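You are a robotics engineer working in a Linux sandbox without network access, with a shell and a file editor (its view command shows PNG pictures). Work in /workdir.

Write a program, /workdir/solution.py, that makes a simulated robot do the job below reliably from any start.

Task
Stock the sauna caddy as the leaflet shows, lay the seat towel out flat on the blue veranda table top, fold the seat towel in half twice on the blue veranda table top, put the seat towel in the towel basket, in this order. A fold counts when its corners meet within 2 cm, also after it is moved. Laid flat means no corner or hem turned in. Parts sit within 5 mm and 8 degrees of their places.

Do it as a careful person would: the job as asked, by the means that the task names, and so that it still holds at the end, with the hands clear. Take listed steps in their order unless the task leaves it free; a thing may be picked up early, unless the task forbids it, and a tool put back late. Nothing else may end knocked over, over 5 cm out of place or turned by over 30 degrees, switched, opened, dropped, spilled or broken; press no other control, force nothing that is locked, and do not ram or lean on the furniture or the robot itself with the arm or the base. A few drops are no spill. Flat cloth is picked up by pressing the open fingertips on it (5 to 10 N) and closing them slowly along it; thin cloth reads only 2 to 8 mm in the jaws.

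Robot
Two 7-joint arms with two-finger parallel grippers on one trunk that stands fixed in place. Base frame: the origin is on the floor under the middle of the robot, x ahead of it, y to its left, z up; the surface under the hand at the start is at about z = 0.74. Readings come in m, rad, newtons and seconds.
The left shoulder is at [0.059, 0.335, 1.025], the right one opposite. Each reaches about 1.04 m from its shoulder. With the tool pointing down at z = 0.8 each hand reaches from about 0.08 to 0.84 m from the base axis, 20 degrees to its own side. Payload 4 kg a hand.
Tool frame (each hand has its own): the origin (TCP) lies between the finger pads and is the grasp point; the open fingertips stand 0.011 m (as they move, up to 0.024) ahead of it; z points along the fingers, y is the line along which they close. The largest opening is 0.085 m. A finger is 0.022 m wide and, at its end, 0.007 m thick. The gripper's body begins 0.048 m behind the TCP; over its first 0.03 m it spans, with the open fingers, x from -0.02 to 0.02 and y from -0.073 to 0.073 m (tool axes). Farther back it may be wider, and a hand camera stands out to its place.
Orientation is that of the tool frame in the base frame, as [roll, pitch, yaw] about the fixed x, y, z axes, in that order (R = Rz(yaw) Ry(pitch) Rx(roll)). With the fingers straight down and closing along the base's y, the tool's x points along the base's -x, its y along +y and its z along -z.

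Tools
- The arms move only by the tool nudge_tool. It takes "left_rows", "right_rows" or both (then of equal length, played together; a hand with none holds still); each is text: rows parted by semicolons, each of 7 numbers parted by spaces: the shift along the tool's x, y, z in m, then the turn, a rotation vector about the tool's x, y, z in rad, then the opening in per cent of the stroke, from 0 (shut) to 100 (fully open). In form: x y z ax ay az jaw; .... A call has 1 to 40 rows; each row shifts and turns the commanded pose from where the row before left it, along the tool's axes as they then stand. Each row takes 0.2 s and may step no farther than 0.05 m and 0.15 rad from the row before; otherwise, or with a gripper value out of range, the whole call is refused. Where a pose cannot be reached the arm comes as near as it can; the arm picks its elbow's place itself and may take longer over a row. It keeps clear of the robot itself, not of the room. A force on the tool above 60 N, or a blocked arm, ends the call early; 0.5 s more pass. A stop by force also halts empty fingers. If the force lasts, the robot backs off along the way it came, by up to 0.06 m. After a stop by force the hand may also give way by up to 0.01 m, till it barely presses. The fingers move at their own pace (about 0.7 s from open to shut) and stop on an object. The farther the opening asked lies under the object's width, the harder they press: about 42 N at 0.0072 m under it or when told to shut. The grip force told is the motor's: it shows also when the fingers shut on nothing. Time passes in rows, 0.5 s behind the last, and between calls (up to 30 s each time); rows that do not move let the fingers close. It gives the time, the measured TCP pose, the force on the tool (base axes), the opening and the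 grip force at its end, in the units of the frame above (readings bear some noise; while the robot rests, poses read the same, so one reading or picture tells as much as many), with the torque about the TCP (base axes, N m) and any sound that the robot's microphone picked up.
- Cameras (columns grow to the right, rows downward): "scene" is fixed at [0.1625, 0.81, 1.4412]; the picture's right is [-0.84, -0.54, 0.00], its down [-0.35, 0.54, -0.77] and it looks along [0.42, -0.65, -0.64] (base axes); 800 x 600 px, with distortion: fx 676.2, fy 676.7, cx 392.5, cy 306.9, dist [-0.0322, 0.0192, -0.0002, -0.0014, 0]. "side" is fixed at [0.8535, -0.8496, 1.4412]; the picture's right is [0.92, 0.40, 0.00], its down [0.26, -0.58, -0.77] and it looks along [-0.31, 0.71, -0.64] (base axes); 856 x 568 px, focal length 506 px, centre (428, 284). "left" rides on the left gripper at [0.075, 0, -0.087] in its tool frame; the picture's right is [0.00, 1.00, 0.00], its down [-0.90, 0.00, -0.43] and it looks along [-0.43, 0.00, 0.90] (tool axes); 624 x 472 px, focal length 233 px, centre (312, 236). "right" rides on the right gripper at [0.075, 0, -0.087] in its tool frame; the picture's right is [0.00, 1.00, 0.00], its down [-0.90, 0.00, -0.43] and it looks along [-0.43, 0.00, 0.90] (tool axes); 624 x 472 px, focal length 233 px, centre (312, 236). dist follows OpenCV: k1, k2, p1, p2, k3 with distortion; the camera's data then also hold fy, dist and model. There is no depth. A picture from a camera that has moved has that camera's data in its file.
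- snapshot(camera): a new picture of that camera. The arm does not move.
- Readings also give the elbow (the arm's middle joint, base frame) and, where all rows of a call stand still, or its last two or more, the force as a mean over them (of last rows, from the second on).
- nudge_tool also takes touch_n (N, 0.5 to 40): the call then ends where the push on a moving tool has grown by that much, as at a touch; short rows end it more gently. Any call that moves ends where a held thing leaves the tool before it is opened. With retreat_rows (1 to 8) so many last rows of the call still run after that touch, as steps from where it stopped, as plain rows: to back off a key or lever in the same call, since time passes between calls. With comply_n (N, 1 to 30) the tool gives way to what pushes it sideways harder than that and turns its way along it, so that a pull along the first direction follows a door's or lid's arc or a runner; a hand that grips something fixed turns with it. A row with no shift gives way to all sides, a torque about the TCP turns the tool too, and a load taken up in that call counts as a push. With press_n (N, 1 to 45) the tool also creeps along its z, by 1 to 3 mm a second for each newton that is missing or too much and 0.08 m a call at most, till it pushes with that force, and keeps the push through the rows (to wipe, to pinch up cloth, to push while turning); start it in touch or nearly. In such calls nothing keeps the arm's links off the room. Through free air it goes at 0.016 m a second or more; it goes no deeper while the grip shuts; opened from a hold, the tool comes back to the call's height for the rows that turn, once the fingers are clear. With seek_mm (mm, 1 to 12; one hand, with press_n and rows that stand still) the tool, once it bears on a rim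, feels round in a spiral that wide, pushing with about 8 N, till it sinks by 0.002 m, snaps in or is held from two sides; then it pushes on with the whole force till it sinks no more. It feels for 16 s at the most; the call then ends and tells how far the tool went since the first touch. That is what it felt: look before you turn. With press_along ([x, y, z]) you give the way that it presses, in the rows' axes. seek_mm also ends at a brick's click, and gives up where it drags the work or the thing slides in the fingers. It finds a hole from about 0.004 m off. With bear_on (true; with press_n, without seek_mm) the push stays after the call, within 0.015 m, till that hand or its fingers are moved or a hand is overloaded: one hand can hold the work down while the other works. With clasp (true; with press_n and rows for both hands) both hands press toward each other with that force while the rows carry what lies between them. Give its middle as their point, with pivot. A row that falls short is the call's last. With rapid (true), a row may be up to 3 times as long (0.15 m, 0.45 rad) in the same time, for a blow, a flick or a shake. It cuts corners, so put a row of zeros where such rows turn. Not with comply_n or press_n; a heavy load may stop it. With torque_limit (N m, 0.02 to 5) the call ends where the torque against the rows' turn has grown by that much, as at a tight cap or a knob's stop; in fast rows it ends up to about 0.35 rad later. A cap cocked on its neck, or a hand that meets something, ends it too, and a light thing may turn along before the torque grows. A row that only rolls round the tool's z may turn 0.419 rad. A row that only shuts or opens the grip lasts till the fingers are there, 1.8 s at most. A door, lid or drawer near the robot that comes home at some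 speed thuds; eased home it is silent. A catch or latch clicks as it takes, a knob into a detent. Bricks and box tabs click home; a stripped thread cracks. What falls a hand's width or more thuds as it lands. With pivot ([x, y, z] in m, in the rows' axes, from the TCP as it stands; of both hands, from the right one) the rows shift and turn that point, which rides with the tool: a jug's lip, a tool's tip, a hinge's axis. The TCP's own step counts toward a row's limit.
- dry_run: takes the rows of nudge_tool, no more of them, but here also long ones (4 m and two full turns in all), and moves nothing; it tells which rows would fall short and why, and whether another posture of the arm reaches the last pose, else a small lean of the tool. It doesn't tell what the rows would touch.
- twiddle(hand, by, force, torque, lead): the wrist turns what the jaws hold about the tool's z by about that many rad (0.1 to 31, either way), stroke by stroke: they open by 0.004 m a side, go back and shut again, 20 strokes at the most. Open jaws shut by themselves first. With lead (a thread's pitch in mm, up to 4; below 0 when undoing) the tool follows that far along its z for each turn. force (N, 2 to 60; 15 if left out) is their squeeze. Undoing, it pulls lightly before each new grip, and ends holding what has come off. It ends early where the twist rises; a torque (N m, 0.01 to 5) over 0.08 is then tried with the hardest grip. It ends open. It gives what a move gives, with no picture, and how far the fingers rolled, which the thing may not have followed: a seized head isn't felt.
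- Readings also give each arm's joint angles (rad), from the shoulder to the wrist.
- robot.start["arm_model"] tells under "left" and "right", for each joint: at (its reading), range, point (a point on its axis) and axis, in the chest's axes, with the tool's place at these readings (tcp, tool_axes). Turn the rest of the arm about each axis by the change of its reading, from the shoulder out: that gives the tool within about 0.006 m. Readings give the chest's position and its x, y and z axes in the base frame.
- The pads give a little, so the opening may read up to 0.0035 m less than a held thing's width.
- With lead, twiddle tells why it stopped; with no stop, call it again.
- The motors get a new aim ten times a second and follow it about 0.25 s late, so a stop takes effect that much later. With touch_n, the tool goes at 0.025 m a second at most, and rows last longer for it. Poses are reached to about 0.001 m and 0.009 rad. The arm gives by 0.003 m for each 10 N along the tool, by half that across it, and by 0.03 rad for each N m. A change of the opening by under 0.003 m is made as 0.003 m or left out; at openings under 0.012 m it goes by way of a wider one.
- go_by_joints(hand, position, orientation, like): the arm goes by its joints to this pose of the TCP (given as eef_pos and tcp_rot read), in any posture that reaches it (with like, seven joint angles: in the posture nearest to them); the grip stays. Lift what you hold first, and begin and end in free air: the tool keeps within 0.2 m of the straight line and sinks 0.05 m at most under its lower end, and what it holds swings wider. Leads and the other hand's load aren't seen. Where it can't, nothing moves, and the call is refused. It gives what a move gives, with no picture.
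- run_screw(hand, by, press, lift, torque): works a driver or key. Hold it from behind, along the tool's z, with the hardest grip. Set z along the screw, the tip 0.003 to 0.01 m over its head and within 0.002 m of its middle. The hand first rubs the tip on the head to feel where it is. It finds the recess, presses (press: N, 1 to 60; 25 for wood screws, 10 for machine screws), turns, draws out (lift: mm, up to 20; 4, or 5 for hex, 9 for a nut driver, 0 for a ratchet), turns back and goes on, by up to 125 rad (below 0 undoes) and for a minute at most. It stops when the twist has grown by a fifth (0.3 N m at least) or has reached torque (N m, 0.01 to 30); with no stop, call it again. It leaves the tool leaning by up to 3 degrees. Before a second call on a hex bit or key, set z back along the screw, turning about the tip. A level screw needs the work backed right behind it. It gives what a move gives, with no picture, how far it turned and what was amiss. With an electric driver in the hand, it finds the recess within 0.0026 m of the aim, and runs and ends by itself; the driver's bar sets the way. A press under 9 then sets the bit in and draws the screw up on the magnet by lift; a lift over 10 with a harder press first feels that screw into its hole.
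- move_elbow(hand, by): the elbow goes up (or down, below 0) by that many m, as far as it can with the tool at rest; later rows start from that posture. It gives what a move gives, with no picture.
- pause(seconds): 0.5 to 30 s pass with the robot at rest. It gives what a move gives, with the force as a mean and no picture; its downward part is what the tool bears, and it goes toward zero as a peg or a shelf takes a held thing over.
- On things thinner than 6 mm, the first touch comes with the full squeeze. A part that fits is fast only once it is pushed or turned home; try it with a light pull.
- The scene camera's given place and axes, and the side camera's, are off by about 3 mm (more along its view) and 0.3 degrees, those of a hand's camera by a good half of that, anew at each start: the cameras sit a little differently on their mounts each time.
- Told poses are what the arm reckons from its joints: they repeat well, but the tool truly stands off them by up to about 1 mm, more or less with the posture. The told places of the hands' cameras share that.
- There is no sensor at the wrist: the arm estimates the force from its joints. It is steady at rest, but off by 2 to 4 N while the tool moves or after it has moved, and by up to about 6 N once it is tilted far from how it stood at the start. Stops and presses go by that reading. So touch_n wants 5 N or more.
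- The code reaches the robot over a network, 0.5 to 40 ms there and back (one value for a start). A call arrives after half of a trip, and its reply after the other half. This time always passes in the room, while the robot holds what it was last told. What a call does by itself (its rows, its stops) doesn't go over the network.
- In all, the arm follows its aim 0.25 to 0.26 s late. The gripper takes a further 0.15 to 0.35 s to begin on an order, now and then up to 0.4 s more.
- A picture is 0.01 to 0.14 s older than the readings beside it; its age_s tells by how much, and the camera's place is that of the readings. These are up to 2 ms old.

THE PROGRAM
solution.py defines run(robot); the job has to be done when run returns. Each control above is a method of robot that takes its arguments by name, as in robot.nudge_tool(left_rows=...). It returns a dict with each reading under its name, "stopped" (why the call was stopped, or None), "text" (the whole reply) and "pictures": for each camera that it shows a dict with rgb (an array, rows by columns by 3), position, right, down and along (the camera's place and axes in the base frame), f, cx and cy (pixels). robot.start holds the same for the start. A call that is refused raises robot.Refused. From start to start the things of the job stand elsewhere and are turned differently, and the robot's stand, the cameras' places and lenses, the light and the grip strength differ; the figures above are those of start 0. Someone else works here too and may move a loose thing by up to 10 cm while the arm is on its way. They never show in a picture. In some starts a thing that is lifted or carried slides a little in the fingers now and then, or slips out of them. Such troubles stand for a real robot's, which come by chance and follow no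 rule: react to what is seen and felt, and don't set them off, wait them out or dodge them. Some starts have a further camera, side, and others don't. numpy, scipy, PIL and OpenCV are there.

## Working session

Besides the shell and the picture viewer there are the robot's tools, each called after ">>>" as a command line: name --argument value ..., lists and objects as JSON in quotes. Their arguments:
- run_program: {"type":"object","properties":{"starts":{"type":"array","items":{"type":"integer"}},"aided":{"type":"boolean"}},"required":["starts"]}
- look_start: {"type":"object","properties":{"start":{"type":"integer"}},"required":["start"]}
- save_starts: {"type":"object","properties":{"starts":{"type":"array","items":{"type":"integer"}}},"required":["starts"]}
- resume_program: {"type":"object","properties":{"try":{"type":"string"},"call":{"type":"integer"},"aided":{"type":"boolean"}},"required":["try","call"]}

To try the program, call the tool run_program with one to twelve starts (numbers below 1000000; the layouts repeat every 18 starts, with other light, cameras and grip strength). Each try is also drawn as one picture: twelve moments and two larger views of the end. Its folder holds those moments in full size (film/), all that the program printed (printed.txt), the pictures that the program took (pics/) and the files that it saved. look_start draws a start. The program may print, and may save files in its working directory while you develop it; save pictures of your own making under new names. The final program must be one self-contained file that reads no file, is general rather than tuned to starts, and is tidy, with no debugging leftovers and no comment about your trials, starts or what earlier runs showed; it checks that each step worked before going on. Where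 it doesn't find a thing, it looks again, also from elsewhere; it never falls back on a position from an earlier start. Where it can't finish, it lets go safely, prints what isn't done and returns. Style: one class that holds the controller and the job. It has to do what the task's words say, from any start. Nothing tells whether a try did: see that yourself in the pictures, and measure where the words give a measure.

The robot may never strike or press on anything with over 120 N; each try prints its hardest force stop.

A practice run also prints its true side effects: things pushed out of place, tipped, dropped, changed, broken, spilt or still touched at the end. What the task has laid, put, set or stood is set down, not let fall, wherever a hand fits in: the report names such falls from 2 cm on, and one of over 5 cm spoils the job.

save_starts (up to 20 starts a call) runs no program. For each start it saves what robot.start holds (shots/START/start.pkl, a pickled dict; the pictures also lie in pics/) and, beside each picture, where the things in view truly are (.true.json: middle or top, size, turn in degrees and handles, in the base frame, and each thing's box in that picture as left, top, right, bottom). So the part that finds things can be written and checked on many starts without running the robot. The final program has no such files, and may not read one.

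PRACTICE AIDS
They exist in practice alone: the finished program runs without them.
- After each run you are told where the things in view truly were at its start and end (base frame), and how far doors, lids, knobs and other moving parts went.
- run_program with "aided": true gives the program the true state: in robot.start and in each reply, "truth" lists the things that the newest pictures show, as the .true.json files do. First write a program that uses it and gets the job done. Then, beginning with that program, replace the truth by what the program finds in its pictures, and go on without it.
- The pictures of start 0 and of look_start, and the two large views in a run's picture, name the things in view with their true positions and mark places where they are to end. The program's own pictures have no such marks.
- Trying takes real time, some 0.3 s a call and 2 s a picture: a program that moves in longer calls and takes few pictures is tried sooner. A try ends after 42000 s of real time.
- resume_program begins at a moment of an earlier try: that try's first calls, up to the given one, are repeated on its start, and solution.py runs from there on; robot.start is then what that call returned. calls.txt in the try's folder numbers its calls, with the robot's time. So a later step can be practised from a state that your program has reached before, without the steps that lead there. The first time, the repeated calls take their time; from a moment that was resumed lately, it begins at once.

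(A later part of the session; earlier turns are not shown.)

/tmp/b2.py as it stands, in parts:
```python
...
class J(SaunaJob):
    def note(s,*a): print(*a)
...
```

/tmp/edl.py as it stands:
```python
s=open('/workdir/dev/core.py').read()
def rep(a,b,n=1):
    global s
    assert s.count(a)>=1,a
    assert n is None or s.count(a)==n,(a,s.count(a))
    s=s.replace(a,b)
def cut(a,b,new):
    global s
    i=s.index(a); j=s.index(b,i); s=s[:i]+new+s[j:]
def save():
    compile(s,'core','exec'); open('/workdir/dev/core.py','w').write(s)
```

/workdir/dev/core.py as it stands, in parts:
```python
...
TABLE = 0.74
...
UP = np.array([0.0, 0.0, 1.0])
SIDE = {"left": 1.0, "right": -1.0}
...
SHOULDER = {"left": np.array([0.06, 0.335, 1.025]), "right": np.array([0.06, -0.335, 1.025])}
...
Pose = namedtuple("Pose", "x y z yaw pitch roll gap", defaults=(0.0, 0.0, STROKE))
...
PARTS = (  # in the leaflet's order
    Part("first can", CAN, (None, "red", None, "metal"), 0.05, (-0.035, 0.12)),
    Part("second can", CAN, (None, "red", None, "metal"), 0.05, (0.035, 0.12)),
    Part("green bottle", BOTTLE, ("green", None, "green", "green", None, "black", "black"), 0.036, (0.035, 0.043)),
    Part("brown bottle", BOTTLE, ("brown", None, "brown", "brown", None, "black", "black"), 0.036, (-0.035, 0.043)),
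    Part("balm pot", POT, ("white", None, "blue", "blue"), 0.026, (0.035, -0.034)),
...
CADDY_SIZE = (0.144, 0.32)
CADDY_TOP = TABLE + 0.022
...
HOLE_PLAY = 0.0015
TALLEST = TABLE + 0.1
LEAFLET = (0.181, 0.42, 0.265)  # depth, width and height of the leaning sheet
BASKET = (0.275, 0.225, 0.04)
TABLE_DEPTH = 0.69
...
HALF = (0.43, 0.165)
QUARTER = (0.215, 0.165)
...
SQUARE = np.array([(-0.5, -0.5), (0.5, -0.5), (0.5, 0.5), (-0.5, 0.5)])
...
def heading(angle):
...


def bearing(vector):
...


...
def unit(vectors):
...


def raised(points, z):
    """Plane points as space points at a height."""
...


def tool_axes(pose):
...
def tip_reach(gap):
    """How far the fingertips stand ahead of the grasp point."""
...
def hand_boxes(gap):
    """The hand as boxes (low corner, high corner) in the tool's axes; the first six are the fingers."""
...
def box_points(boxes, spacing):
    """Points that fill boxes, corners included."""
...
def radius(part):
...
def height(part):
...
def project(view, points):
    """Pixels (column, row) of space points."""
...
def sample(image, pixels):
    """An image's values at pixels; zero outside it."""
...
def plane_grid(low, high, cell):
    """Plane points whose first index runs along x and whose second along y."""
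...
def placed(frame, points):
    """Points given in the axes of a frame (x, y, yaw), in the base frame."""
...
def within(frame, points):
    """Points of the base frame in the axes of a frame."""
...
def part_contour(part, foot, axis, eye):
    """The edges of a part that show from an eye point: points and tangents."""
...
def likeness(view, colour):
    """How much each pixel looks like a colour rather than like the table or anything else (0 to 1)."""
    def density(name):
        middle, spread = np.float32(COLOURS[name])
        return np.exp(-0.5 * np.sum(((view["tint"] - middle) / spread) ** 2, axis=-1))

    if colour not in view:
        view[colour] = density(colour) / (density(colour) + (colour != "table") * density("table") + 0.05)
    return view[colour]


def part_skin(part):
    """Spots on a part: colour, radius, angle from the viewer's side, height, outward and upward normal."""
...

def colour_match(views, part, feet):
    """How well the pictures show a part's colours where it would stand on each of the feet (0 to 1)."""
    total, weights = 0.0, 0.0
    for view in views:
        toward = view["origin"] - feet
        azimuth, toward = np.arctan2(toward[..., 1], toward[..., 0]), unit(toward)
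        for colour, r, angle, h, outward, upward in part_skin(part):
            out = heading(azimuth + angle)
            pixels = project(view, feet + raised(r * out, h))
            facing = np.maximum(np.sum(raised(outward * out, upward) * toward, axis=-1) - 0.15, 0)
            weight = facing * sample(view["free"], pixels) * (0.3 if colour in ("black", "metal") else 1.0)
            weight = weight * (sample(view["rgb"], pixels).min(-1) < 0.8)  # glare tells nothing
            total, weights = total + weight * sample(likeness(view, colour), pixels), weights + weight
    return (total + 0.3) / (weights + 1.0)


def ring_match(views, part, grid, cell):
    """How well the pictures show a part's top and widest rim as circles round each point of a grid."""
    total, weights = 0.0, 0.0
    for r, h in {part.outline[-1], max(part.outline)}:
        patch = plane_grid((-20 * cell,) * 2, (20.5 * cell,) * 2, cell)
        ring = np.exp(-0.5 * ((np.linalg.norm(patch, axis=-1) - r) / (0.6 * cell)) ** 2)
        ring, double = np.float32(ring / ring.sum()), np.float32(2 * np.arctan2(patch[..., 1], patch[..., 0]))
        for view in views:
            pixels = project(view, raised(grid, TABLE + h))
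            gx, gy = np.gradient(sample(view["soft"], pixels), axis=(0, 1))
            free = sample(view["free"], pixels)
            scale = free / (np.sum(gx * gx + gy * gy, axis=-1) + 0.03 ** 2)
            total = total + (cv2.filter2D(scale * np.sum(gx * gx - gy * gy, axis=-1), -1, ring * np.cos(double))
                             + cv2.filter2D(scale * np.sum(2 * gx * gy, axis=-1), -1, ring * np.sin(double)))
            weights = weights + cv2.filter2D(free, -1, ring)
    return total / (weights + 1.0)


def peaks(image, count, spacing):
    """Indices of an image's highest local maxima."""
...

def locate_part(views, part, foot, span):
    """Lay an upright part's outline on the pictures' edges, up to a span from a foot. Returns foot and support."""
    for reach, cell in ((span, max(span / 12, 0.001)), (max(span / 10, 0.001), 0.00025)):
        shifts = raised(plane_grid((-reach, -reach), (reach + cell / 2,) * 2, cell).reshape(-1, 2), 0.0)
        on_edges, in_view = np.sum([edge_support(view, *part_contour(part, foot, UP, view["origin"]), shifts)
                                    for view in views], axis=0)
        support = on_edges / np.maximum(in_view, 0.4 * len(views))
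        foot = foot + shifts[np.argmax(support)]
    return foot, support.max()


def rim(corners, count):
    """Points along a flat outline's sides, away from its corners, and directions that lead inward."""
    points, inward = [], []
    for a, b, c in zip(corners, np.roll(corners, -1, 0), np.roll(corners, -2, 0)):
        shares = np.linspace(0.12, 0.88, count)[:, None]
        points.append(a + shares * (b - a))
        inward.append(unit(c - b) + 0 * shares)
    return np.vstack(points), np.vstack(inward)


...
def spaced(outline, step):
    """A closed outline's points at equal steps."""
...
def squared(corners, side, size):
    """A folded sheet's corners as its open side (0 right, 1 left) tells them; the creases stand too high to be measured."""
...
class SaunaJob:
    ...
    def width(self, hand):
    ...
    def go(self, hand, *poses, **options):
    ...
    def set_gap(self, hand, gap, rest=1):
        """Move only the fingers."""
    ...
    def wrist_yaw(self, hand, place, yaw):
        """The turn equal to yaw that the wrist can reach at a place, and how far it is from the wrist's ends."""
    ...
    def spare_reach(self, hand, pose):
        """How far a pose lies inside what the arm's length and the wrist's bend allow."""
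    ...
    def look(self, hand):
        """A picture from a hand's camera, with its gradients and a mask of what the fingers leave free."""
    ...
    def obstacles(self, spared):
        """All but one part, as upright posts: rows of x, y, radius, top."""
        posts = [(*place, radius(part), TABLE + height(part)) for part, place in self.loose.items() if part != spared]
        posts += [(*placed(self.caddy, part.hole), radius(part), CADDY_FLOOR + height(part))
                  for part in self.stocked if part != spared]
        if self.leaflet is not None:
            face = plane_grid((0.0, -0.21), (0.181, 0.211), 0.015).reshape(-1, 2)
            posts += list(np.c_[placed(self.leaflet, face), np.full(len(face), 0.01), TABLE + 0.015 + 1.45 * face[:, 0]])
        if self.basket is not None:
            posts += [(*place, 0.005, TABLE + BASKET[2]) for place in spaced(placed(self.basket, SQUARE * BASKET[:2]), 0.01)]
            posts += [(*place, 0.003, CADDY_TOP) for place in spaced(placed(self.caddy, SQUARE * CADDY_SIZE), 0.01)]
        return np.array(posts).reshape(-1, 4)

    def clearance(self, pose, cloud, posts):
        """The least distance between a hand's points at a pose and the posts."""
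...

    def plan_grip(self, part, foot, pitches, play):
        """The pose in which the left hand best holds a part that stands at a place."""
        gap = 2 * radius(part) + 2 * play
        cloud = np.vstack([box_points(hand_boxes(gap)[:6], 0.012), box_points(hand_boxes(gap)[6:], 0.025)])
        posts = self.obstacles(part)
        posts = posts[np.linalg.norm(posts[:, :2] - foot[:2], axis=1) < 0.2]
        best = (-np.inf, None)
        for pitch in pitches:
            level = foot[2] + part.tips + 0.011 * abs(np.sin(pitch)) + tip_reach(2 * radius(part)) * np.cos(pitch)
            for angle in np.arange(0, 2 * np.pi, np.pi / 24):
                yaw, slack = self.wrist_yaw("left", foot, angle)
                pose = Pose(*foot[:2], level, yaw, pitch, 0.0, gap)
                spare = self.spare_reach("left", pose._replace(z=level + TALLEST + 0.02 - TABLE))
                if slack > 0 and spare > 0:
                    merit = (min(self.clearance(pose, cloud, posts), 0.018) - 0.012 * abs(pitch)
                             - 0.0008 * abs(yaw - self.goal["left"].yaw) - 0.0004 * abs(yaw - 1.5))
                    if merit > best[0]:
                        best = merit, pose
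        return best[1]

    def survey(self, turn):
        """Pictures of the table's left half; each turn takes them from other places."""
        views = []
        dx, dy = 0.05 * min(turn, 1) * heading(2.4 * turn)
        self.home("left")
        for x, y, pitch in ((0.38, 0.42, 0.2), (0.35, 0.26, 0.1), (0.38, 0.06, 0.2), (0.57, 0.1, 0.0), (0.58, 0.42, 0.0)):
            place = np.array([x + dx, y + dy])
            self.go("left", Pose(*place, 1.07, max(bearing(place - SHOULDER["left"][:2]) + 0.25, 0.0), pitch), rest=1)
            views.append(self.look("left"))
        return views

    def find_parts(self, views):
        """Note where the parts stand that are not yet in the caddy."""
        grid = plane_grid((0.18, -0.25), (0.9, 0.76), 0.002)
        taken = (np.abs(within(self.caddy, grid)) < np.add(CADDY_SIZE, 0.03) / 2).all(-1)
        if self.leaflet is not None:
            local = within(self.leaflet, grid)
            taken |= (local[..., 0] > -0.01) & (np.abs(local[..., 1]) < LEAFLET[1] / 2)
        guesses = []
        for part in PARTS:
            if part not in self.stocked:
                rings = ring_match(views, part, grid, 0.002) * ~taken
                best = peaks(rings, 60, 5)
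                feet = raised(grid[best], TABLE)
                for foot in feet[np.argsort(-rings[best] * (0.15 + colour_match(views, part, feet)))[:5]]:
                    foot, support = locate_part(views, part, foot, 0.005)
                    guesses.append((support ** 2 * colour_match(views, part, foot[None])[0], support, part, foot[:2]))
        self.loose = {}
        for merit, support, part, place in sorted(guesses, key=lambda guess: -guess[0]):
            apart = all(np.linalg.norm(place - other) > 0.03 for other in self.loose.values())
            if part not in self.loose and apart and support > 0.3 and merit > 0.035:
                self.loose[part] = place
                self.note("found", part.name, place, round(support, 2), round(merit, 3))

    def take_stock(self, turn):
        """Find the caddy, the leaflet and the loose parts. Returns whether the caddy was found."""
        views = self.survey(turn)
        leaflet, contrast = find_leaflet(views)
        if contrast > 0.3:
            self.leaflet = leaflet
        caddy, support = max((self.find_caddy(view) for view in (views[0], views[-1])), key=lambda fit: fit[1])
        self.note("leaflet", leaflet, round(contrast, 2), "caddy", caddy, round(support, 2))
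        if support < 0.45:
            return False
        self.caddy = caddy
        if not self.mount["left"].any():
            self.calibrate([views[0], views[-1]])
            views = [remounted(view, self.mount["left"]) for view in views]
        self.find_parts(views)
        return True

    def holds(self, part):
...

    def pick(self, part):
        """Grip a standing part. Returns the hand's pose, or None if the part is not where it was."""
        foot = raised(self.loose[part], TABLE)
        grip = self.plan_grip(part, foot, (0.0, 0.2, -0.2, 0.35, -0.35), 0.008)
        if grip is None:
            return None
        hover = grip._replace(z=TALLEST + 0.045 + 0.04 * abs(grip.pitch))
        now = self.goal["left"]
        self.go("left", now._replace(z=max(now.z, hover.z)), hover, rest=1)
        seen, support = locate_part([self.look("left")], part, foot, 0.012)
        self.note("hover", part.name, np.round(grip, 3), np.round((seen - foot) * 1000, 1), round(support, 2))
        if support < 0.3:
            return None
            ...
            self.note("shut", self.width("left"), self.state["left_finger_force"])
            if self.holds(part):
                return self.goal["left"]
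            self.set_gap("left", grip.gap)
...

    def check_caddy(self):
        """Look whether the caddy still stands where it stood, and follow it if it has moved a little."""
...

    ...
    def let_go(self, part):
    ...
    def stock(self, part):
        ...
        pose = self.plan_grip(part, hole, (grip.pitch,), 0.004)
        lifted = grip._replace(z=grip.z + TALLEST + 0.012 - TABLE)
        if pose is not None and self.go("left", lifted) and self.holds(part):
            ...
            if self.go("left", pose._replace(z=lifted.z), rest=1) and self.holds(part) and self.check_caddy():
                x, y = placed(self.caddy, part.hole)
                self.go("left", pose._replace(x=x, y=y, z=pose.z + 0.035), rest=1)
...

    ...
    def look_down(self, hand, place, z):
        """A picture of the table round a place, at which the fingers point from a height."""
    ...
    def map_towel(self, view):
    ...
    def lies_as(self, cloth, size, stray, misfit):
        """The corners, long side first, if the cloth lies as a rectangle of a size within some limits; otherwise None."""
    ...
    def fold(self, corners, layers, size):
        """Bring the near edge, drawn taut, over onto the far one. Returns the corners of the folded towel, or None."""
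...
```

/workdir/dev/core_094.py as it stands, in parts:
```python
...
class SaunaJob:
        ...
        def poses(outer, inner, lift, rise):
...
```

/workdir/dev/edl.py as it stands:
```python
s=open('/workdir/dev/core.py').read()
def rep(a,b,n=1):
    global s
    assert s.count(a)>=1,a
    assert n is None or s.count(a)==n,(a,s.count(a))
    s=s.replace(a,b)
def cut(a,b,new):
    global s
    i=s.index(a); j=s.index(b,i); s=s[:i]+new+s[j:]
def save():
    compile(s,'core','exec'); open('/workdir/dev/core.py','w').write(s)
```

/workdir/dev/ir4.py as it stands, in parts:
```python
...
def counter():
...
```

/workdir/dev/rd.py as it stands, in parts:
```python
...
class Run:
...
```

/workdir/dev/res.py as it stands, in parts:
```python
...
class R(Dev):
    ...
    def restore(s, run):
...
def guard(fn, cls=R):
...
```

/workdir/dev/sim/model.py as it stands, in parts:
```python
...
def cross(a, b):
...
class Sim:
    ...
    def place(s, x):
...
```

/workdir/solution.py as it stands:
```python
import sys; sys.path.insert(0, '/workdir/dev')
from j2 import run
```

```bash
cd /workdir/dev && cp core.py core_130.py && cat > e_.py <<'E'
from edl import *
cut('def colour_match(', 'def ring_match(', '''def colour_match(views, part, feet, axis=UP):
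    """How well the pictures show a part's colours where it would be with each of some feet (0 to 1)."""
    total, weights = 0.0, 0.0
    for view in views:
        toward = unit(view["origin"] - feet)
        flank = unit(np.cross(axis, toward))
        face = np.cross(flank, axis)
        for colour, r, angle, h, outward, upward in part_skin(part):
            out = np.cos(angle) * face + np.sin(angle) * flank
            pixels = project(view, feet + r * out + h * axis)
            facing = np.maximum(np.sum((outward * out + upward * axis) * toward, axis=-1) - 0.15, 0)
            weight = facing * sample(view["free"], pixels) * (0.3 if colour in ("black", "metal") else 1.0)
            weight = weight * (sample(view["rgb"], pixels).min(-1) < 0.8)  # glare tells nothing
            total, weights = total + weight * sample(likeness(view, colour), pixels), weights + weight
    return (total + 0.3) / (weights + 1.0)


def bareness(views, points):
    """The share of the pictures in which the table shows at or behind each of some points."""
    pixels = [project(view, points) for view in views]
    bare = sum(sample(view["free"] * (view["tint"][..., 1] - view["tint"][..., 0] > 0.3), at) for view, at in zip(views, pixels))
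    return (bare + 0.03) / (sum(sample(view["free"], at) for view, at in zip(views, pixels)) + 0.1)


''')
rep('(density(colour) + (colour != "table") * density("table") + 0.05)', '(density(colour) + density("table") + 0.05)')
rep('''def locate_part(views, part, foot, span):
    """Lay an upright part's outline''', '''def locate_part(views, part, foot, span, axis=UP):
    """Lay a part's outline''')
rep('part_contour(part, foot, UP, view["origin"])', 'part_contour(part, foot, axis, view["origin"])')
rep('''def rim(corners, count):''', '''def locate_lying(views, part, middle, angle, span):
    """Lay a lying part's outline on the pictures' edges, either way round. Returns merit, middle and the bearing of its top."""
    fits = []
    for turn in angle + np.add.outer((0.0, np.pi), span * np.linspace(-24, 24, 7)).ravel():
        half = raised(heading(turn), 0.0) * height(part) / 2
        foot, support = locate_part(views, part, raised(middle, TABLE + radius(part)) - half, span, unit(half))
        fits.append((support ** 2 * colour_match(views, part, foot[None], unit(half))[0], (foot + half)[:2], turn))
    return max(fits, key=lambda fit: fit[0])


def find_lying(views, part, places):
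    """The best fit of a part that lies on its side near one of some places."""
    angles = np.arange(0, 2 * np.pi, np.pi / 10)
    match = np.array([colour_match(views, part, raised(places, TABLE + radius(part)) - axis * height(part) / 2, axis)
                      for axis in raised(heading(angles), 0.0)])
    return max((locate_lying(views, part, places[match[turn].argmax()], angles[turn], 0.008) for turn in np.argsort(-match.max(1))[:5]),
               key=lambda fit: fit[0])


def astride(part, place, level, yaw, pitch, roll=0.0):
    """The pose in which the fingertips reach just past a point of a part's axis, at a place and a level over the table."""
    pose = Pose(0, 0, 0, yaw, pitch, roll, 2 * radius(part) + 0.012)
    return Pose(*(raised(place, TABLE + level) - (tip_reach(2 * radius(part)) - 0.008) * tool_axes(pose)[:, 2]), *pose[3:])


def rim(corners, count):''')
cut('    def plan_grip(', '    def survey(', '''    def roomiest(self, part, poses):
        """Of some poses of the left hand on a part, the one with the most room and the least lean; None if none is in reach."""
        boxes, posts = hand_boxes(poses[0].gap), self.obstacles(part)
        cloud = np.vstack([box_points(boxes[:6], 0.012), box_points(boxes[6:], 0.025)])
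        posts = posts[np.linalg.norm(posts[:, :2] - poses[0][:2], axis=1) < 0.25]
        best = (-np.inf, None)
        for pose in poses:
            yaw, slack = self.wrist_yaw("left", pose, pose.yaw)
            if slack > 0 and min(self.spare_reach("left", pose._replace(z=pose.z + lift)) for lift in (0.0, CARRY)) > 0:
                merit = (min(self.clearance(pose, cloud, posts), 0.018) - 0.012 * np.hypot(pose.pitch, pose.roll)
                         - 0.0008 * abs(yaw - self.goal["left"].yaw) - 0.0004 * abs(yaw - 1.5))
                if merit > best[0]:
                    best = merit, pose._replace(yaw=yaw)
        return best[1]

    def plan_grip(self, part, foot, pitches, play):
        """The pose in which the left hand best holds a part that stands at a place."""
        levels = foot[2] + part.tips + 0.011 * np.abs(np.sin(pitches)) + tip_reach(2 * radius(part)) * np.cos(pitches)
        return self.roomiest(part, [Pose(*foot[:2], level, yaw, pitch, 0.0, 2 * (radius(part) + play))
                                    for level, pitch in zip(levels, pitches) for yaw in np.arange(0, 2 * np.pi, np.pi / 24)])

''')
rep('merit > 0.035:', 'merit > 0.06:')
rep('''        """Find the caddy, the leaflet and the loose parts. Returns whether the caddy was found."""''',
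    '''        """Find the caddy, the leaflet and the loose parts, and stand a fallen part up. Returns whether stocking can go on."""''')
rep('''        self.find_parts(views)
        return True
''', '''        self.find_parts(views)
        return not any(self.stand_up(part, views) for part in PARTS[len(self.stocked):] if part not in self.loose)
''')
cut('    def pick(self, part):', '    def check_caddy(', '''    def hover(self, grip):
        pose, now = grip._replace(z=TALLEST + 0.045 + 0.04 * abs(grip.pitch)), self.goal["left"]
        self.go("left", now._replace(z=max(now.z, pose.z)), pose, rest=1)

    def take(self, part, grip):
        """Come down on a part, grip it and lift it. Returns the pose of the grip, or None if the hand is empty."""
        self.go("left", grip._replace(z=self.goal["left"].z - 0.015))
        if self.go("left", grip, touch_n=8):
            self.set_gap("left", 2 * radius(part) - 0.006)
            self.note("shut", self.width("left"), self.state["left_finger_force"])
            grip = self.goal["left"]
            if self.holds(part) and self.go("left", grip._replace(z=grip.z + CARRY)) and self.holds(part):
                return grip
        self.set_down(part, grip)
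        return None

    def set_down(self, part, pose):
        """Carry a part, if it is still held, over a pose and lower it till it touches; then let go. Returns whether it was held."""
        now = self.goal["left"]
        path = [pose._replace(z=pose.z + lift, gap=now.gap) for lift in (CARRY, 0.035, -0.006)]
        if self.holds(part) and self.go("left", now._replace(z=max(now.z, path[0].z)), *path[:2], rest=1):
            self.go("left", path[2], touch_n=6)
        held = self.holds(part)
        self.let_go(part)
        return held

    def stand_up(self, part, views):
        """Look for a part that has fallen over, lay it in the open, and tip it upright there. Returns whether it was found."""
        grid = plane_grid((0.2, -0.3), (0.9, 0.76), 0.008)
        covered = grid[bareness(views, raised(grid, TABLE + radius(part))) < 0.25]
        merit, middle, angle = find_lying(views, part, covered[cdist(covered, self.obstacles(part)[:, :2]).min(1) > 0.015])
        self.note("lying", part.name, merit, middle, angle)
        if merit < 0.04:
            return False
        merit, middle, angle = locate_lying([self.look_down("left", middle, 0.87)], part, middle, angle, 0.004)
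        self.note("lying close", merit, middle, angle)
        anchor = middle + (part.tips - height(part) / 2) * heading(angle)
        free = 0.008 * cv2.distanceTransform(np.uint8(bareness(views, raised(grid, TABLE)) > 0.4), cv2.DIST_L2, 3)
        spot = grid[peaks(np.minimum(free, 0.1) - 0.1 * np.linalg.norm(grid - (0.48, 0.25), axis=-1), 1, 1)][0]
        sideways = bearing(spot - SHOULDER["left"][:2]) + np.outer((1, -1), np.linspace(1.1, 2.0, 5)).ravel()
        first = self.roomiest(part, [astride(part, anchor + along * heading(angle), radius(part), angle + turn, *lean)
                                     for along, turn, *lean in product((0, -0.018, 0.015), (0, np.pi), (0, 0.35, -0.35), (0, 0.2, -0.2))])
        second, upright = (self.roomiest(part, [astride(part, spot, level, yaw, pitch) for yaw in sideways])
                           for level, pitch in ((radius(part), -np.pi / 4), (part.tips, np.pi / 4)))
        self.note("righting", spot, first, second, upright)
        if first and second and upright:
            turn = second.yaw - angle
            laid = Pose(*placed(np.r_[spot, turn], first[:2] - anchor), first.z, self.wrist_yaw("left", spot, first.yaw + turn)[0], *first[4:])
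            for grip, pose in ((first, laid), (second, upright)):
                self.hover(grip)
                if not (self.take(part, grip) and self.set_down(part, pose)):
                    break
        return True

    def pick(self, part):
        """Take up a standing part. Returns the pose of the grip, or None if the hand is empty."""
        foot = raised(self.loose[part], TABLE)
        grip = self.plan_grip(part, foot, (0.0, 0.2, -0.2, 0.35, -0.35), 0.008)
        if grip is None:
            return None
        self.hover(grip)
        seen, support = locate_part([self.look("left")], part, foot, 0.012)
        self.note("hover", part.name, np.round(grip, 3), np.round((seen - foot) * 1000, 1), round(support, 2))
        return self.take(part, grip._replace(x=seen[0], y=seen[1])) if support > 0.3 else None

''')
cut('        lifted = grip._replace(z=grip.z + TALLEST', '                x, y = placed(self.caddy, part.hole)', '''        if pose is not None:
            pose = pose._replace(gap=grip.gap)
            if self.go("left", pose._replace(z=grip.z + CARRY), rest=1) and self.holds(part) and self.check_caddy():
''')
cut('''        if self.holds(part):
            self.go("left", self.goal["left"]._replace(z=lifted.z)''', '''        return False

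    def stock_caddy''', '''        self.set_down(part, grip)
''')
rep('''TALLEST = TABLE + 0.1
''', '''TALLEST = TABLE + 0.1
CARRY = 0.13  # how high a part is lifted: clear of the others even if it slides down in the fingers
''')
rep('''            posts += [(*place, 0.003, CADDY_TOP) for place in spaced(placed(self.caddy, SQUARE * CADDY_SIZE), 0.01)]
''', '')
rep('''        if self.leaflet is not None:
            face = plane_grid''', '''        posts += [(*place, 0.003, CADDY_TOP) for place in spaced(placed(self.caddy, SQUARE * CADDY_SIZE), 0.01)]
        if self.leaflet is not None:
            face = plane_grid''')
save()
E
python3 e_.py && cat > ly.py <<'E'
from rd import *
import time, re
for name, first in (('127_start74', 13), ('127_start74', 18), ('127_start83', 24), ('127_start83', 29), ('113_start71', 24), ('113_start71', 29)):
    r = Run(name); j = r.j; j.note = lambda *a: 0
    log = open(r.d + '/log.txt').read(); f = lambda t: np.array(t.split(), float)
    j.caddy = f(re.findall(r'calibrated \[(.*?)\]', log)[-1]); j.leaflet = f(re.findall(r'leaflet \[(.*?)\]', log)[-1]); j.stocked = [PARTS[0]]
    views = [r.view(i) for i in range(first, first + 5)]
    T = [t for m in r.meta[first:first + 5] for t in m['truth']]
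    from devjob import NAMES
    j.loose = {p: np.array([t for t in T if t['name'] == NAMES[p.name]][0]['centre'][:2]) for p in PARTS[2:]}
    true = [t for t in T if t.get('tilt', 0) > 60][0]
    j.look_down = lambda h, place, z: min(views, key=lambda v: np.linalg.norm(v['origin'][:2] - place) + 1 - sample(v['free'], project(v, raised([place], TABLE)))[0])
    j.note = lambda *a: print('  ', *[np.round(x, 3) if not isinstance(x, str) and x is not None else x for x in a]); j.hover = lambda g: 0
    def take(p, g): print('   clearance', j.clearance(g, box_points(hand_boxes(g.gap), 0.008), j.obstacles(p)).round(4)); return g
    j.take = j.set_down = take
    print(name, true['centre'], np.radians(true['yaw']).round(2)); t = time.time(); j.stand_up(PARTS[1], views); print('   ', round(time.time() - t, 1), 's')
    if first in (13, 24):
        for p in (PARTS[3], PARTS[5], PARTS[7]): j.stand_up(p, views)
E
python3 ly.py
```

```text
127_start74 [0.601, -0.017, 0.766] -0.91
   lying second can 0.106 [ 0.602 -0.019] 5.527
   lying close 0.073 [ 0.601 -0.018] 5.527
   righting [0.48  0.252] [ 0.604 -0.021  0.779  2.385  0.     0.     0.065] [ 0.485  0.259  0.775  0.905 -0.785  0.     0.065] [0.476 0.244 0.799 1.13  0.785 0.    0.065]
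   clearance 0.0464
   clearance 0.0552
   clearance 0.033
   clearance 0.0249
    6.1 s
   lying brown bottle 0.045 [0.596 0.471] 1.449
   lying close 0.062 [0.597 0.471] 1.353
   righting [0.48  0.252] [0.591 0.444 0.772 1.353 0.    0.    0.046] [ 0.487  0.26   0.768  0.905 -0.785  0.     0.046] [0.478 0.241 0.787 1.355 0.785 0.    0.046]
   clearance -0.0014
   clearance 0.0452
   clearance 0.0311
   clearance 0.0175
   lying grey bottle 0.009 [0.858 0.395] 2.391
   lying brush 0.052 [0.522 0.449] 4.148
   lying close 0.042 [0.52  0.445] 4.116
   righting [0.48  0.252] [0.534 0.466 0.776 0.974 0.35  0.    0.06 ] [ 0.486  0.259  0.773  0.905 -0.785  0.     0.06 ] [0.476 0.244 0.771 1.13  0.785 0.    0.06 ]
   clearance 0.0176
   clearance 0.053
   clearance 0.033
   clearance 0.0141
127_start74 [0.601, -0.017, 0.766] -0.91
   lying second can 0.119 [ 0.602 -0.019] 5.527
   lying close 0.083 [ 0.6   -0.016] 8.668
   righting [0.48  0.252] [ 0.597 -0.014  0.779  2.385  0.     0.     0.065] [ 0.485  0.259  0.775  0.905 -0.785  0.     0.065] [0.476 0.244 0.799 1.13  0.785 0.    0.065]
   clearance 0.0464
   clearance 0.0518
   clearance 0.033
   clearance 0.0249
    5.9 s
127_start83 [0.516, 0.194, 0.766] 1.94
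   lying second can 0.161 [0.515 0.195] 3.456
   lying close 0.214 [0.515 0.195] 3.488
   righting [0.64  0.276] [ 0.531  0.203  0.778  0.346 -0.35  -0.2    0.065] [ 0.643  0.284  0.775  1.224 -0.785  0.     0.065] [0.641 0.267 0.799 1.674 0.785 0.    0.065]
   clearance 0.0013
   clearance 0.0228
   clearance 0.0197
   clearance 0.0146
    5.7 s
   lying brown bottle 0.022 [0.226 0.104] 6.283
   lying grey bottle 0.016 [0.227 0.207] 3.264
   lying brush 0.016 [ 0.478 -0.296] 2.327
127_start83 [0.516, 0.194, 0.766] 1.94
   lying second can 0.158 [0.515 0.195] 3.456
   lying close 0.164 [0.515 0.195] 3.456
   righting [0.368 0.26 ] [0.528 0.199 0.779 0.314 0.    0.    0.065] [ 0.37   0.268  0.775  1.311 -0.785  0.     0.065] [0.37  0.268 0.799 4.494 0.785 0.    0.065]
   clearance -0.0025
   clearance 0.0144
   clearance 0.0189
   clearance 0.0207
    5.8 s
113_start71 [0.7, 0.327, 0.766] 0.72
   lying second can 0.123 [0.701 0.326] 5.405
   lying close 0.096 [0.7   0.327] 5.437
   righting [0.528 0.34 ] [ 0.689  0.335  0.779  2.295  0.    -0.2    0.065] [ 0.532  0.348  0.775  1.111 -0.785  0.     0.065] [0.532 0.348 0.799 4.294 0.785 0.    0.065]
   clearance 0.0143
   clearance 0.0253
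   clearance 0.02
   clearance 0.0325
    5.6 s
   lying brown bottle 0.019 [ 0.257 -0.047] 4.776
   lying grey bottle 0.006 [0.212 0.217] 7.162
   lying brush 0.044 [ 0.592 -0.226] 5.155
   lying close 0.045 [ 0.589 -0.226] 5.091
   righting [0.528 0.34 ] [ 0.576 -0.195  0.776  1.949 -0.35   0.     0.06 ] [ 0.532  0.348  0.773  1.111 -0.785  0.     0.06 ] [0.532 0.349 0.771 4.294 0.785 0.    0.06 ]
   clearance 0.3004
   clearance 0.0008
   clearance 0.0197
   clearance 0.0194
113_start71 [0.7, 0.327, 0.766] 0.72
   lying second can 0.127 [0.7   0.326] 5.463
   lying close 0.115 [0.7   0.326] 5.431
   righting [0.552 0.34 ] [ 0.689  0.335  0.779  2.289  0.    -0.2    0.065] [ 0.556  0.348  0.775  1.11  -0.785  0.     0.065] [0.556 0.348 0.799 4.293 0.785 0.    0.065]
   clearance 0.0143
   clearance 0.0311
   clearance 0.0322
   clearance 0.0385
    5.6 s
```

```bash
cd /workdir/dev && cat > e_.py <<'E'
from edl import *
rep('''        covered = grid[bareness(views, raised(grid, TABLE + radius(part))) < 0.25]
''', '''        covered = grid[(bareness(views, raised(grid, TABLE + radius(part))) < 0.25) & ~self.occupied(grid)]
''')
rep('if merit < 0.04:', 'if merit < 0.06:')
rep('locate_lying([self.look_down("left", middle, 0.87)], part', 'locate_lying(views + 3 * [self.look_down("left", middle, 0.87)], part')
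cut('    def find_parts(self, views):', '        guesses = []', '''    def occupied(self, points):
        """Which table points the caddy and the leaflet take up."""
        taken = (np.abs(within(self.caddy, points)) < np.add(CADDY_SIZE, 0.03) / 2).all(-1)
        if self.leaflet is not None:
            local = within(self.leaflet, points)
            taken |= (local[..., 0] > -0.01) & (np.abs(local[..., 1]) < LEAFLET[1] / 2)
        return taken

    def find_parts(self, views):
        """Note where the parts stand that are not yet in the caddy."""
        grid = plane_grid((0.18, -0.25), (0.9, 0.76), 0.002)
        taken = self.occupied(grid)
''')
save()
E
python3 e_.py && cat > up.py <<'E'
"""resume in the caddy stage"""
from whole import *
import core
def main(j):
    run, stocked = eval(open('/workdir/dev/variants.txt').read())[counter()]
    log = open(f'/workdir/runs/{run}/log.txt').read(); f = lambda t: np.array(t.split(), float)
    m = re.findall(r'calibrated \[(.*?)\] \S+ \[(.*?)\]', log)[-1]
    j.caddy = f(m[0]); j.mount['left'] = f(m[1]) / 1000; j.stocked = list(PARTS[:stocked])
    for h in SIDE: j.goal[h] = j.goal[h]._replace(yaw=j.wrist_yaw(h, j.goal[h], j.goal[h].yaw)[0])
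    stock = j.stock
    def once(part):
        if len(j.stocked) > 1 or j.robot.n > 110: raise TimeoutError
        return stock(part)
    j.stock = once; j.stock_caddy()
run = guard(main, W)
E
cd .. && echo "[('127_start74', 1), ('127_start83', 1), ('113_start71', 1)]" > dev/variants.txt && echo 0 > dev/count.txt && printf "import sys; sys.path.insert(0, '/workdir/dev')\nfrom up import run\n" > solution.py && python3 -c "import solution"
```

```text
(no output)
```

>>> resume_program --try "127_start74" --call 41 --aided true

```text
start 74: the program ran to its end; ended at 212 s after 59 calls; force stops 0; side effects: none; picture: runs/131_start74/film.png
truly, at the start (base frame, m): sauna caddy middle [0.458, 0.451, 0.751], turned -72.0 degrees; brown scent bottle middle [0.56, 0.113, 0.785], turned 12.0 degrees; green scent bottle middle [0.623, 0.136, 0.785], turned -70.0 degrees; grey scent bottle middle [0.398, 0.045, 0.785], turned -65.0 degrees; foot balm pot middle [0.278, 0.171, 0.766], turned 80.0 degrees; round yellow soap middle [0.312, 0.008, 0.758], turned 90.0 degrees; round bath brush middle [0.351, 0.141, 0.773], turned 159.0 degrees; berry cordial can middle [0.452, 0.178, 0.786], turned 37.0 degrees; berry cordial can middle [0.546, 0.035, 0.786], turned 141.0 degrees; seat towel middle [0.396, -0.115, 0.759], its own corners [[0.406, -0.01, 0.741], [0.461, -0.158, 0.741], [0.342, -0.231, 0.742], [0.297, -0.064, 0.756]], 27% lying open; blue veranda table top top [0.57, -0.05, 0.74], turned -90.0 degrees; towel basket top [0.52, -0.409, 0.745], turned -95.0 degrees; sauna caddy leaflet middle [0.767, 0.287, 0.873], turned -89.0 degrees; towel basket middle [0.52, -0.409, 0.76], turned -95.0 degrees
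truly, at the end (base frame, m): sauna caddy middle [0.458, 0.451, 0.751], turned -72.0 degrees; brown scent bottle middle [0.56, 0.113, 0.785], turned 12.0 degrees; green scent bottle middle [0.623, 0.136, 0.785], turned -70.0 degrees; grey scent bottle middle [0.398, 0.045, 0.785], turned -65.0 degrees; foot balm pot middle [0.278, 0.171, 0.766], turned 80.0 degrees; round yellow soap middle [0.312, 0.008, 0.758], turned 90.0 degrees; round bath brush middle [0.351, 0.141, 0.773], turned 159.0 degrees; berry cordial can middle [0.562, 0.522, 0.794], turned 37.0 degrees; berry cordial can middle [0.583, 0.456, 0.794], turned -48.0 degrees; seat towel middle [0.396, -0.115, 0.759], its own corners [[0.406, -0.01, 0.741], [0.461, -0.158, 0.741], [0.342, -0.231, 0.742], [0.297, -0.064, 0.756]], 27% lying open; blue veranda table top top [0.57, -0.05, 0.74], turned -90.0 degrees; towel basket top [0.52, -0.409, 0.745], turned -95.0 degrees; sauna caddy leaflet middle [0.767, 0.287, 0.873], turned -89.0 degrees; towel basket middle [0.52, -0.409, 0.76], turned -95.0 degrees
```

```bash
cd /workdir && grep -v "found [gbs][^e]" runs/131_start74/log.txt | sed 's/np.float64//g' | cut -c1-200 | head -50
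```

```text
[12 v4 t97 r18] leaflet [0.6718 0.2853 0.0265] 0.55 caddy [0.4589 0.4513 5.0211] 0.94
[12 v4 t97 r33] lying second can 0.09525709881515862 [ 0.6015 -0.019 ] 5.5268667764616275
[14 v5 t118 r45] lying close 0.11588634086814915 [ 0.6013 -0.0177] 5.5268667764616275
[14 v5 t118 r45] righting [0.48  0.252] Pose(x=(0.6041594693449036), y=(-0.020494993284339205), z=(0.7787896770211752), yaw=(2.3852741228718353), pitch=0, roll=0, gap=0.065) Pose(x=(0.4853684765765956
[18 v5 t131 r52] shut 0.0512 16.6
[27 v5 t155 r68] shut 0.0512 16.8
[44 v10 t184 r90] leaflet [0.6718 0.2838 0.0265] 0.62 caddy [0.4589 0.4515 5.0211] 0.93
[44 v10 t184 r97] found second can [0.4805 0.2523] 0.55 0.245
[46 v11 t196 r104] hover second can [0.481 0.252 0.81  0.524 0.    0.    0.069] [-0.2  0.3  0. ] 0.47
[49 v11 t200 r107] shut 0.0504 17.1
[52 v12 t205 r111] caddy [0.2 0.3 0.6] 0.85
[54 v13 t206 r113] caddy [-0.1  0.1  0.7] 0.77
[56 v13 t210 r115] down (0, 0) [-0.1  0.4  0.2]
[59 v14 t212 r117] after [-0.8  0.8  0. ] 0.52
[59 v14 t212 r117] Traceback (most recent call last):
  File "/workdir/dev/res.py", line 38, in run
    try: fn(j)
         ~~^^^
  File "/workdir/dev/up.py", line 14, in main
    j.stock = once; j.stock_caddy()
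                    ~~~~~~~~~~~~~^^
  File "/workdir/dev/core.py", line 1066, in stock_caddy
    if part not in self.loose or not self.stock(part):
                                     ~~~~~~~~~~^^^^^^
  File "/workdir/dev/up.py", line 12, in once
    if len(j.stocked) > 1 or j.robot.n > 110: raise TimeoutError
                                              ^^^^^^^^^^^^^^^^^^
TimeoutError
```

```bash
cd /workdir/dev && python3 -c "
from rd import *
r = Run('131_start74')
print([t for t in r.meta[14]['truth'] if 'can' in t['name']])
p = PARTS[1]
for vs in ([r.view(5)], [r.view(i) for i in range(5)]):
  for turn in (5.527, 5.527 - np.pi):
    half = raised(heading(turn), 0.0) * height(p) / 2
    foot, support = locate_part(vs, p, raised(np.array([.6013, -.0177]), TABLE + radius(p)) - half, 0.004, unit(half)); print(turn, support, colour_match(vs, p, foot[None], unit(half)))
"; python3 rd.py ../runs/131_start74 2 624 5 14
```

```text
[{'name': 'berry cordial can', 'centre': [0.562, 0.522, 0.794], 'size': [0.053, 0.053, 0.092], 'yaw': 37.0, 'tilt': 0, 'foot_top_z': [0.748, 0.84]}, {'name': 'berry cordial can', 'centre': [0.583, 0.456, 0.794], 'size': [0.053, 0.053, 0.092], 'yaw': -48.0, 'tilt': 0, 'foot_top_z': [0.748, 0.84]}]
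5.527 0.48534696597307075 [0.5363]
2.385407346410207 0.38127366522206396 [0.4741]
5.527 0.49179761533814553 [0.404]
2.385407346410207 0.4666095500920935 [0.3302]
```

>>> resume_program --try "127_start83" --call 72 --aided true

```text
start 83: the program ran to its end; ended at 294 s after 60 calls; force stops 0; side effects: none; picture: runs/132_start83/film.png
truly, at the start (base frame, m): sauna caddy middle [0.518, 0.431, 0.751], turned -89.0 degrees; brown scent bottle middle [0.473, 0.252, 0.785], turned -10.0 degrees; green scent bottle middle [0.456, 0.054, 0.785], turned 76.0 degrees; grey scent bottle middle [0.583, 0.138, 0.785], turned 20.0 degrees; foot balm pot middle [0.299, 0.191, 0.766], turned 135.0 degrees; round yellow soap middle [0.364, 0.019, 0.758], turned -65.0 degrees; round bath brush middle [0.482, 0.181, 0.773], turned -59.0 degrees; berry cordial can middle [0.591, 0.212, 0.786], turned 46.0 degrees; berry cordial can middle [0.641, -0.006, 0.786], turned 26.0 degrees; seat towel middle [0.446, -0.115, 0.759], its own corners [[0.456, -0.01, 0.741], [0.511, -0.158, 0.741], [0.392, -0.23, 0.742], [0.347, -0.063, 0.756]], 27% lying open; blue veranda table top top [0.62, -0.05, 0.74], turned -90.0 degrees; towel basket top [0.538, -0.43, 0.745], turned -114.0 degrees; towel basket middle [0.538, -0.43, 0.76], turned -114.0 degrees
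truly, at the end (base frame, m): sauna caddy middle [0.518, 0.431, 0.751], turned -89.0 degrees; brown scent bottle middle [0.473, 0.252, 0.785], turned -10.0 degrees; green scent bottle middle [0.456, 0.054, 0.785], turned 76.0 degrees; grey scent bottle middle [0.583, 0.138, 0.785], turned 20.0 degrees; foot balm pot middle [0.299, 0.191, 0.766], turned 135.0 degrees; round yellow soap middle [0.364, 0.019, 0.758], turned -65.0 degrees; round bath brush middle [0.432, 0.169, 0.773], turned -13.0 degrees; berry cordial can middle [0.638, 0.4, 0.794], turned 163.0 degrees; berry cordial can middle [0.637, 0.47, 0.794], turned 21.0 degrees; seat towel middle [0.446, -0.115, 0.759], its own corners [[0.456, -0.01, 0.741], [0.511, -0.158, 0.741], [0.392, -0.23, 0.742], [0.347, -0.063, 0.756]], 27% lying open; blue veranda table top top [0.62, -0.05, 0.74], turned -90.0 degrees; towel basket top [0.538, -0.43, 0.745], turned -114.0 degrees; sauna caddy leaflet middle [0.83, 0.223, 0.873], turned -95.0 degrees; towel basket middle [0.538, -0.43, 0.76], turned -114.0 degrees
```

```bash
cd /workdir && grep -v "found [gbs][^e]" runs/132_start83/log.txt | sed 's/np.float64//g' | cut -c1-130 | head -14; cd dev; python3 -c "
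from rd import *
r = Run('132_start83')
print([t for t in r.meta[-1]['truth'] if 'can' in t['name']])"
```

```text
[12 v4 t174 r13] leaflet [ 0.7323  0.2333 -0.086 ] 0.64 caddy [0.5171 0.4315 4.7372] 0.91
[12 v4 t174 r24] lying second can 0.1383081032986905 [0.513 0.195] 3.4557519189487724
[14 v5 t190 r33] lying close 0.1565117897413361 [0.5148 0.195 ] 3.4557519189487724
[14 v5 t190 r33] righting [0.376 0.268] Pose(x=(0.5273103009249431), y=(0.20164832030633315), z=(0.7785447017009174), yaw=(0.31415
[18 v5 t199 r38] shut 0.0521 26.8
[28 v5 t231 r59] shut 0.0508 23.8
[45 v10 t267 r86] leaflet [ 0.7333  0.2318 -0.091 ] 0.65 caddy [0.5172 0.4316 4.7369] 0.91
[45 v10 t267 r92] found second can [0.3765 0.2665] 0.58 0.262
[47 v11 t278 r98] hover second can [0.377 0.267 0.81  0.524 0.    0.    0.069] [-0.2  0.3  0. ] 0.55
[50 v11 t283 r101] shut 0.0508 19.2
[53 v12 t287 r105] caddy [ 0.1  0.1 -0.2] 0.86
[55 v13 t288 r106] caddy [-0.1  0.3  0.4] 0.79
[57 v13 t291 r109] down (0, 0) [-0.7 -0.6  0. ]
[60 v14 t294 r111] after [-0.2  0.5  0. ] 0.57
[{'name': 'berry cordial can', 'centre': [0.638, 0.4, 0.794], 'size': [0.053, 0.053, 0.092], 'yaw': 163.0, 'tilt': 0, 'foot_top_z': [0.748, 0.84]}, {'name': 'berry cordial can', 'centre': [0.637, 0.47, 0.794], 'size': [0.053, 0.053, 0.092], 'yaw': 21.0, 'tilt': 0, 'foot_top_z': [0.748, 0.84]}]
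```

View /workdir/v/a.png

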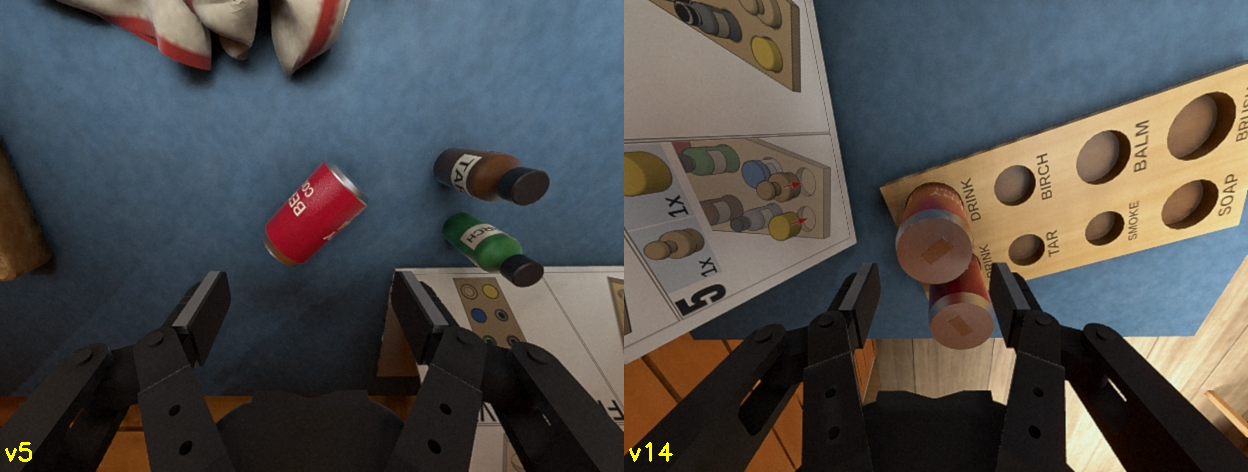

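```bash
cd /workdir && sed -n '1,2p;262,268p' runs/130_start58/calls.txt | cut -c1-120; wc -l runs/130_start58/calls.txt; grep -n -A3 "^SCOOP" dev/core_117.py | cut -c1-220; cat > dev/sv.py <<'E'
"""scoop variants from a turned half"""
from whole import *
import core
head = lambda t=320: [(-12, 14, 60, 0), (-5, 2, 85, t), (1, -18, 85, t), *np.linspace((4, -18, 85, t), (10, 2, 85, t), 5)]
def tail(*pts, t=320):
    gaps = np.linspace(78, 0, 12); p = np.array(pts)[::-1]
    rows = [(np.interp(g, p[:, 2], p[:, 0]), np.interp(g, p[:, 2], p[:, 1]), g, t) for g in gaps]
    return head(t) + rows + rows[-1:]
V = dict(E=tail((12, 7, 78), (21, 8, 0)), F=tail((16, 7, 78), (30, 10, 0)), D=tail((12, 6, 78), (16, 12, 64), (31, 20, 0)),
         H=tail((12, 7, 78), (16, 14, 57), (24, 18, 0)), G=tail((12, 7, 78), (16, 10, 28), (42, 28, 0)), K=tail((13, 7, 78), (22, 18, 50), (36, 30, 0)))
def main(j):
    name = open('/workdir/dev/variants.txt').read().split()[counter()]
    j.restore('113_start58'); core.SCOOP = np.array(V[name]) / 1000; j.note('VAR', name)
    corners = j.lies_as(j.map_towel(j.look('left')), HALF, 0.035, 0.035)
    j.fold(squared(corners, 1, HALF), 2, QUARTER)
run = guard(main, W)
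E
echo "D H K F G E" > dev/variants.txt; echo 0 > dev/count.txt; printf "import sys; sys.path.insert(0, '/workdir/dev')\nfrom sv import run\n" > solution.py && python3 -c "import solution"
```

```text
1 0.8 s nudge_tool
2 2.6 s go_by_joints
262 436.4 s nudge_tool
263 439.8 s nudge_tool
264 442.1 s nudge_tool
265 442.1 s snapshot
266 442.4 s snapshot
267 445.2 s nudge_tool
268 453.5 s nudge_tool
349 runs/130_start58/calls.txt
```

>>> resume_program --try "130_start58" --call 266 --aided true

```text
start 58: the program ran to its end; ended at 499 s after 37 calls; force stops 0; side effects: none; picture: runs/133_start58/film.png
truly, at the start (base frame, m): sauna caddy middle [0.492, 0.472, 0.751], turned 64.0 degrees; brown scent bottle middle [0.674, 0.213, 0.785], turned 88.0 degrees; green scent bottle middle [0.622, 0.141, 0.785], turned -108.0 degrees; grey scent bottle middle [0.534, 0.16, 0.785], turned 113.0 degrees; foot balm pot middle [0.396, 0.123, 0.766], turned 169.0 degrees; round yellow soap middle [0.348, 0.047, 0.758], turned -174.0 degrees; round bath brush middle [0.362, 0.207, 0.773], turned -112.0 degrees; berry cordial can middle [0.523, 0.257, 0.786], turned -95.0 degrees; berry cordial can middle [0.642, 0.049, 0.786], turned -125.0 degrees; seat towel middle [0.446, -0.065, 0.759], its own corners [[0.456, 0.04, 0.741], [0.511, -0.108, 0.741], [0.392, -0.18, 0.742], [0.347, -0.013, 0.756]], 27% lying open; blue veranda table top top [0.62, 0.0, 0.74], turned -90.0 degrees; towel basket top [0.488, -0.379, 0.745], turned -107.0 degrees; towel basket middle [0.488, -0.379, 0.76], turned -107.0 degrees; sauna caddy leaflet middle [0.845, 0.383, 0.873], turned -89.0 degrees
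truly, at the end (base frame, m): sauna caddy middle [0.492, 0.472, 0.751], turned 64.0 degrees; brown scent bottle middle [0.438, 0.459, 0.793], turned 57.0 degrees; grey scent bottle middle [0.506, 0.426, 0.793], turned 113.0 degrees; foot balm pot middle [0.537, 0.488, 0.774], turned 168.0 degrees; round yellow soap middle [0.576, 0.392, 0.766], turned -174.0 degrees; round bath brush middle [0.606, 0.454, 0.781], turned -112.0 degrees; berry cordial can middle [0.369, 0.492, 0.794], turned -94.0 degrees; berry cordial can middle [0.399, 0.556, 0.794], turned 167.0 degrees; seat towel middle [0.59, 0.002, 0.745], its own corners [[0.704, 0.072, 0.742], [0.685, 0.084, 0.745], [0.689, 0.08, 0.743], [0.685, 0.08, 0.754]], 25% lying open; blue veranda table top top [0.62, 0.0, 0.74], turned -90.0 degrees; towel basket top [0.488, -0.379, 0.745], turned -107.0 degrees; towel basket middle [0.488, -0.379, 0.76], turned -107.0 degrees
```

>>> resume_program --try "130_start58" --call 266 --aided true

```text
start 58: the program ran to its end; ended at 499 s after 37 calls; force stops 0; side effects: none; picture: runs/134_start58/film.png
truly, at the start (base frame, m): sauna caddy middle [0.492, 0.472, 0.751], turned 64.0 degrees; brown scent bottle middle [0.674, 0.213, 0.785], turned 88.0 degrees; green scent bottle middle [0.622, 0.141, 0.785], turned -108.0 degrees; grey scent bottle middle [0.534, 0.16, 0.785], turned 113.0 degrees; foot balm pot middle [0.396, 0.123, 0.766], turned 169.0 degrees; round yellow soap middle [0.348, 0.047, 0.758], turned -174.0 degrees; round bath brush middle [0.362, 0.207, 0.773], turned -112.0 degrees; berry cordial can middle [0.523, 0.257, 0.786], turned -95.0 degrees; berry cordial can middle [0.642, 0.049, 0.786], turned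 -125.0 degrees; seat towel middle [0.446, -0.065, 0.759], its own corners [[0.456, 0.04, 0.741], [0.511, -0.108, 0.741], [0.392, -0.18, 0.742], [0.347, -0.013, 0.756]], 27% lying open; blue veranda table top top [0.62, 0.0, 0.74], turned -90.0 degrees; towel basket top [0.488, -0.379, 0.745], turned -107.0 degrees; towel basket middle [0.488, -0.379, 0.76], turned -107.0 degrees; sauna caddy leaflet middle [0.845, 0.383, 0.873], turned -89.0 degrees
truly, at the end (base frame, m): sauna caddy middle [0.492, 0.472, 0.751], turned 64.0 degrees; brown scent bottle middle [0.438, 0.459, 0.793], turned 57.0 degrees; green scent bottle middle [0.467, 0.523, 0.793], turned -4.0 degrees; grey scent bottle middle [0.506, 0.426, 0.793], turned 113.0 degrees; foot balm pot middle [0.537, 0.488, 0.774], turned 168.0 degrees; round yellow soap middle [0.576, 0.392, 0.766], turned -174.0 degrees; round bath brush middle [0.606, 0.454, 0.781], turned -112.0 degrees; berry cordial can middle [0.369, 0.492, 0.794], turned -94.0 degrees; berry cordial can middle [0.399, 0.556, 0.794], turned 167.0 degrees; seat towel middle [0.592, 0.002, 0.745], its own corners [[0.709, 0.08, 0.741], [0.685, 0.083, 0.745], [0.689, 0.079, 0.741], [0.696, 0.078, 0.748]], 26% lying open; blue veranda table top top [0.62, 0.0, 0.74], turned -90.0 degrees; towel basket top [0.488, -0.379, 0.745], turned -107.0 degrees; towel basket middle [0.488, -0.379, 0.76], turned -107.0 degrees
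```

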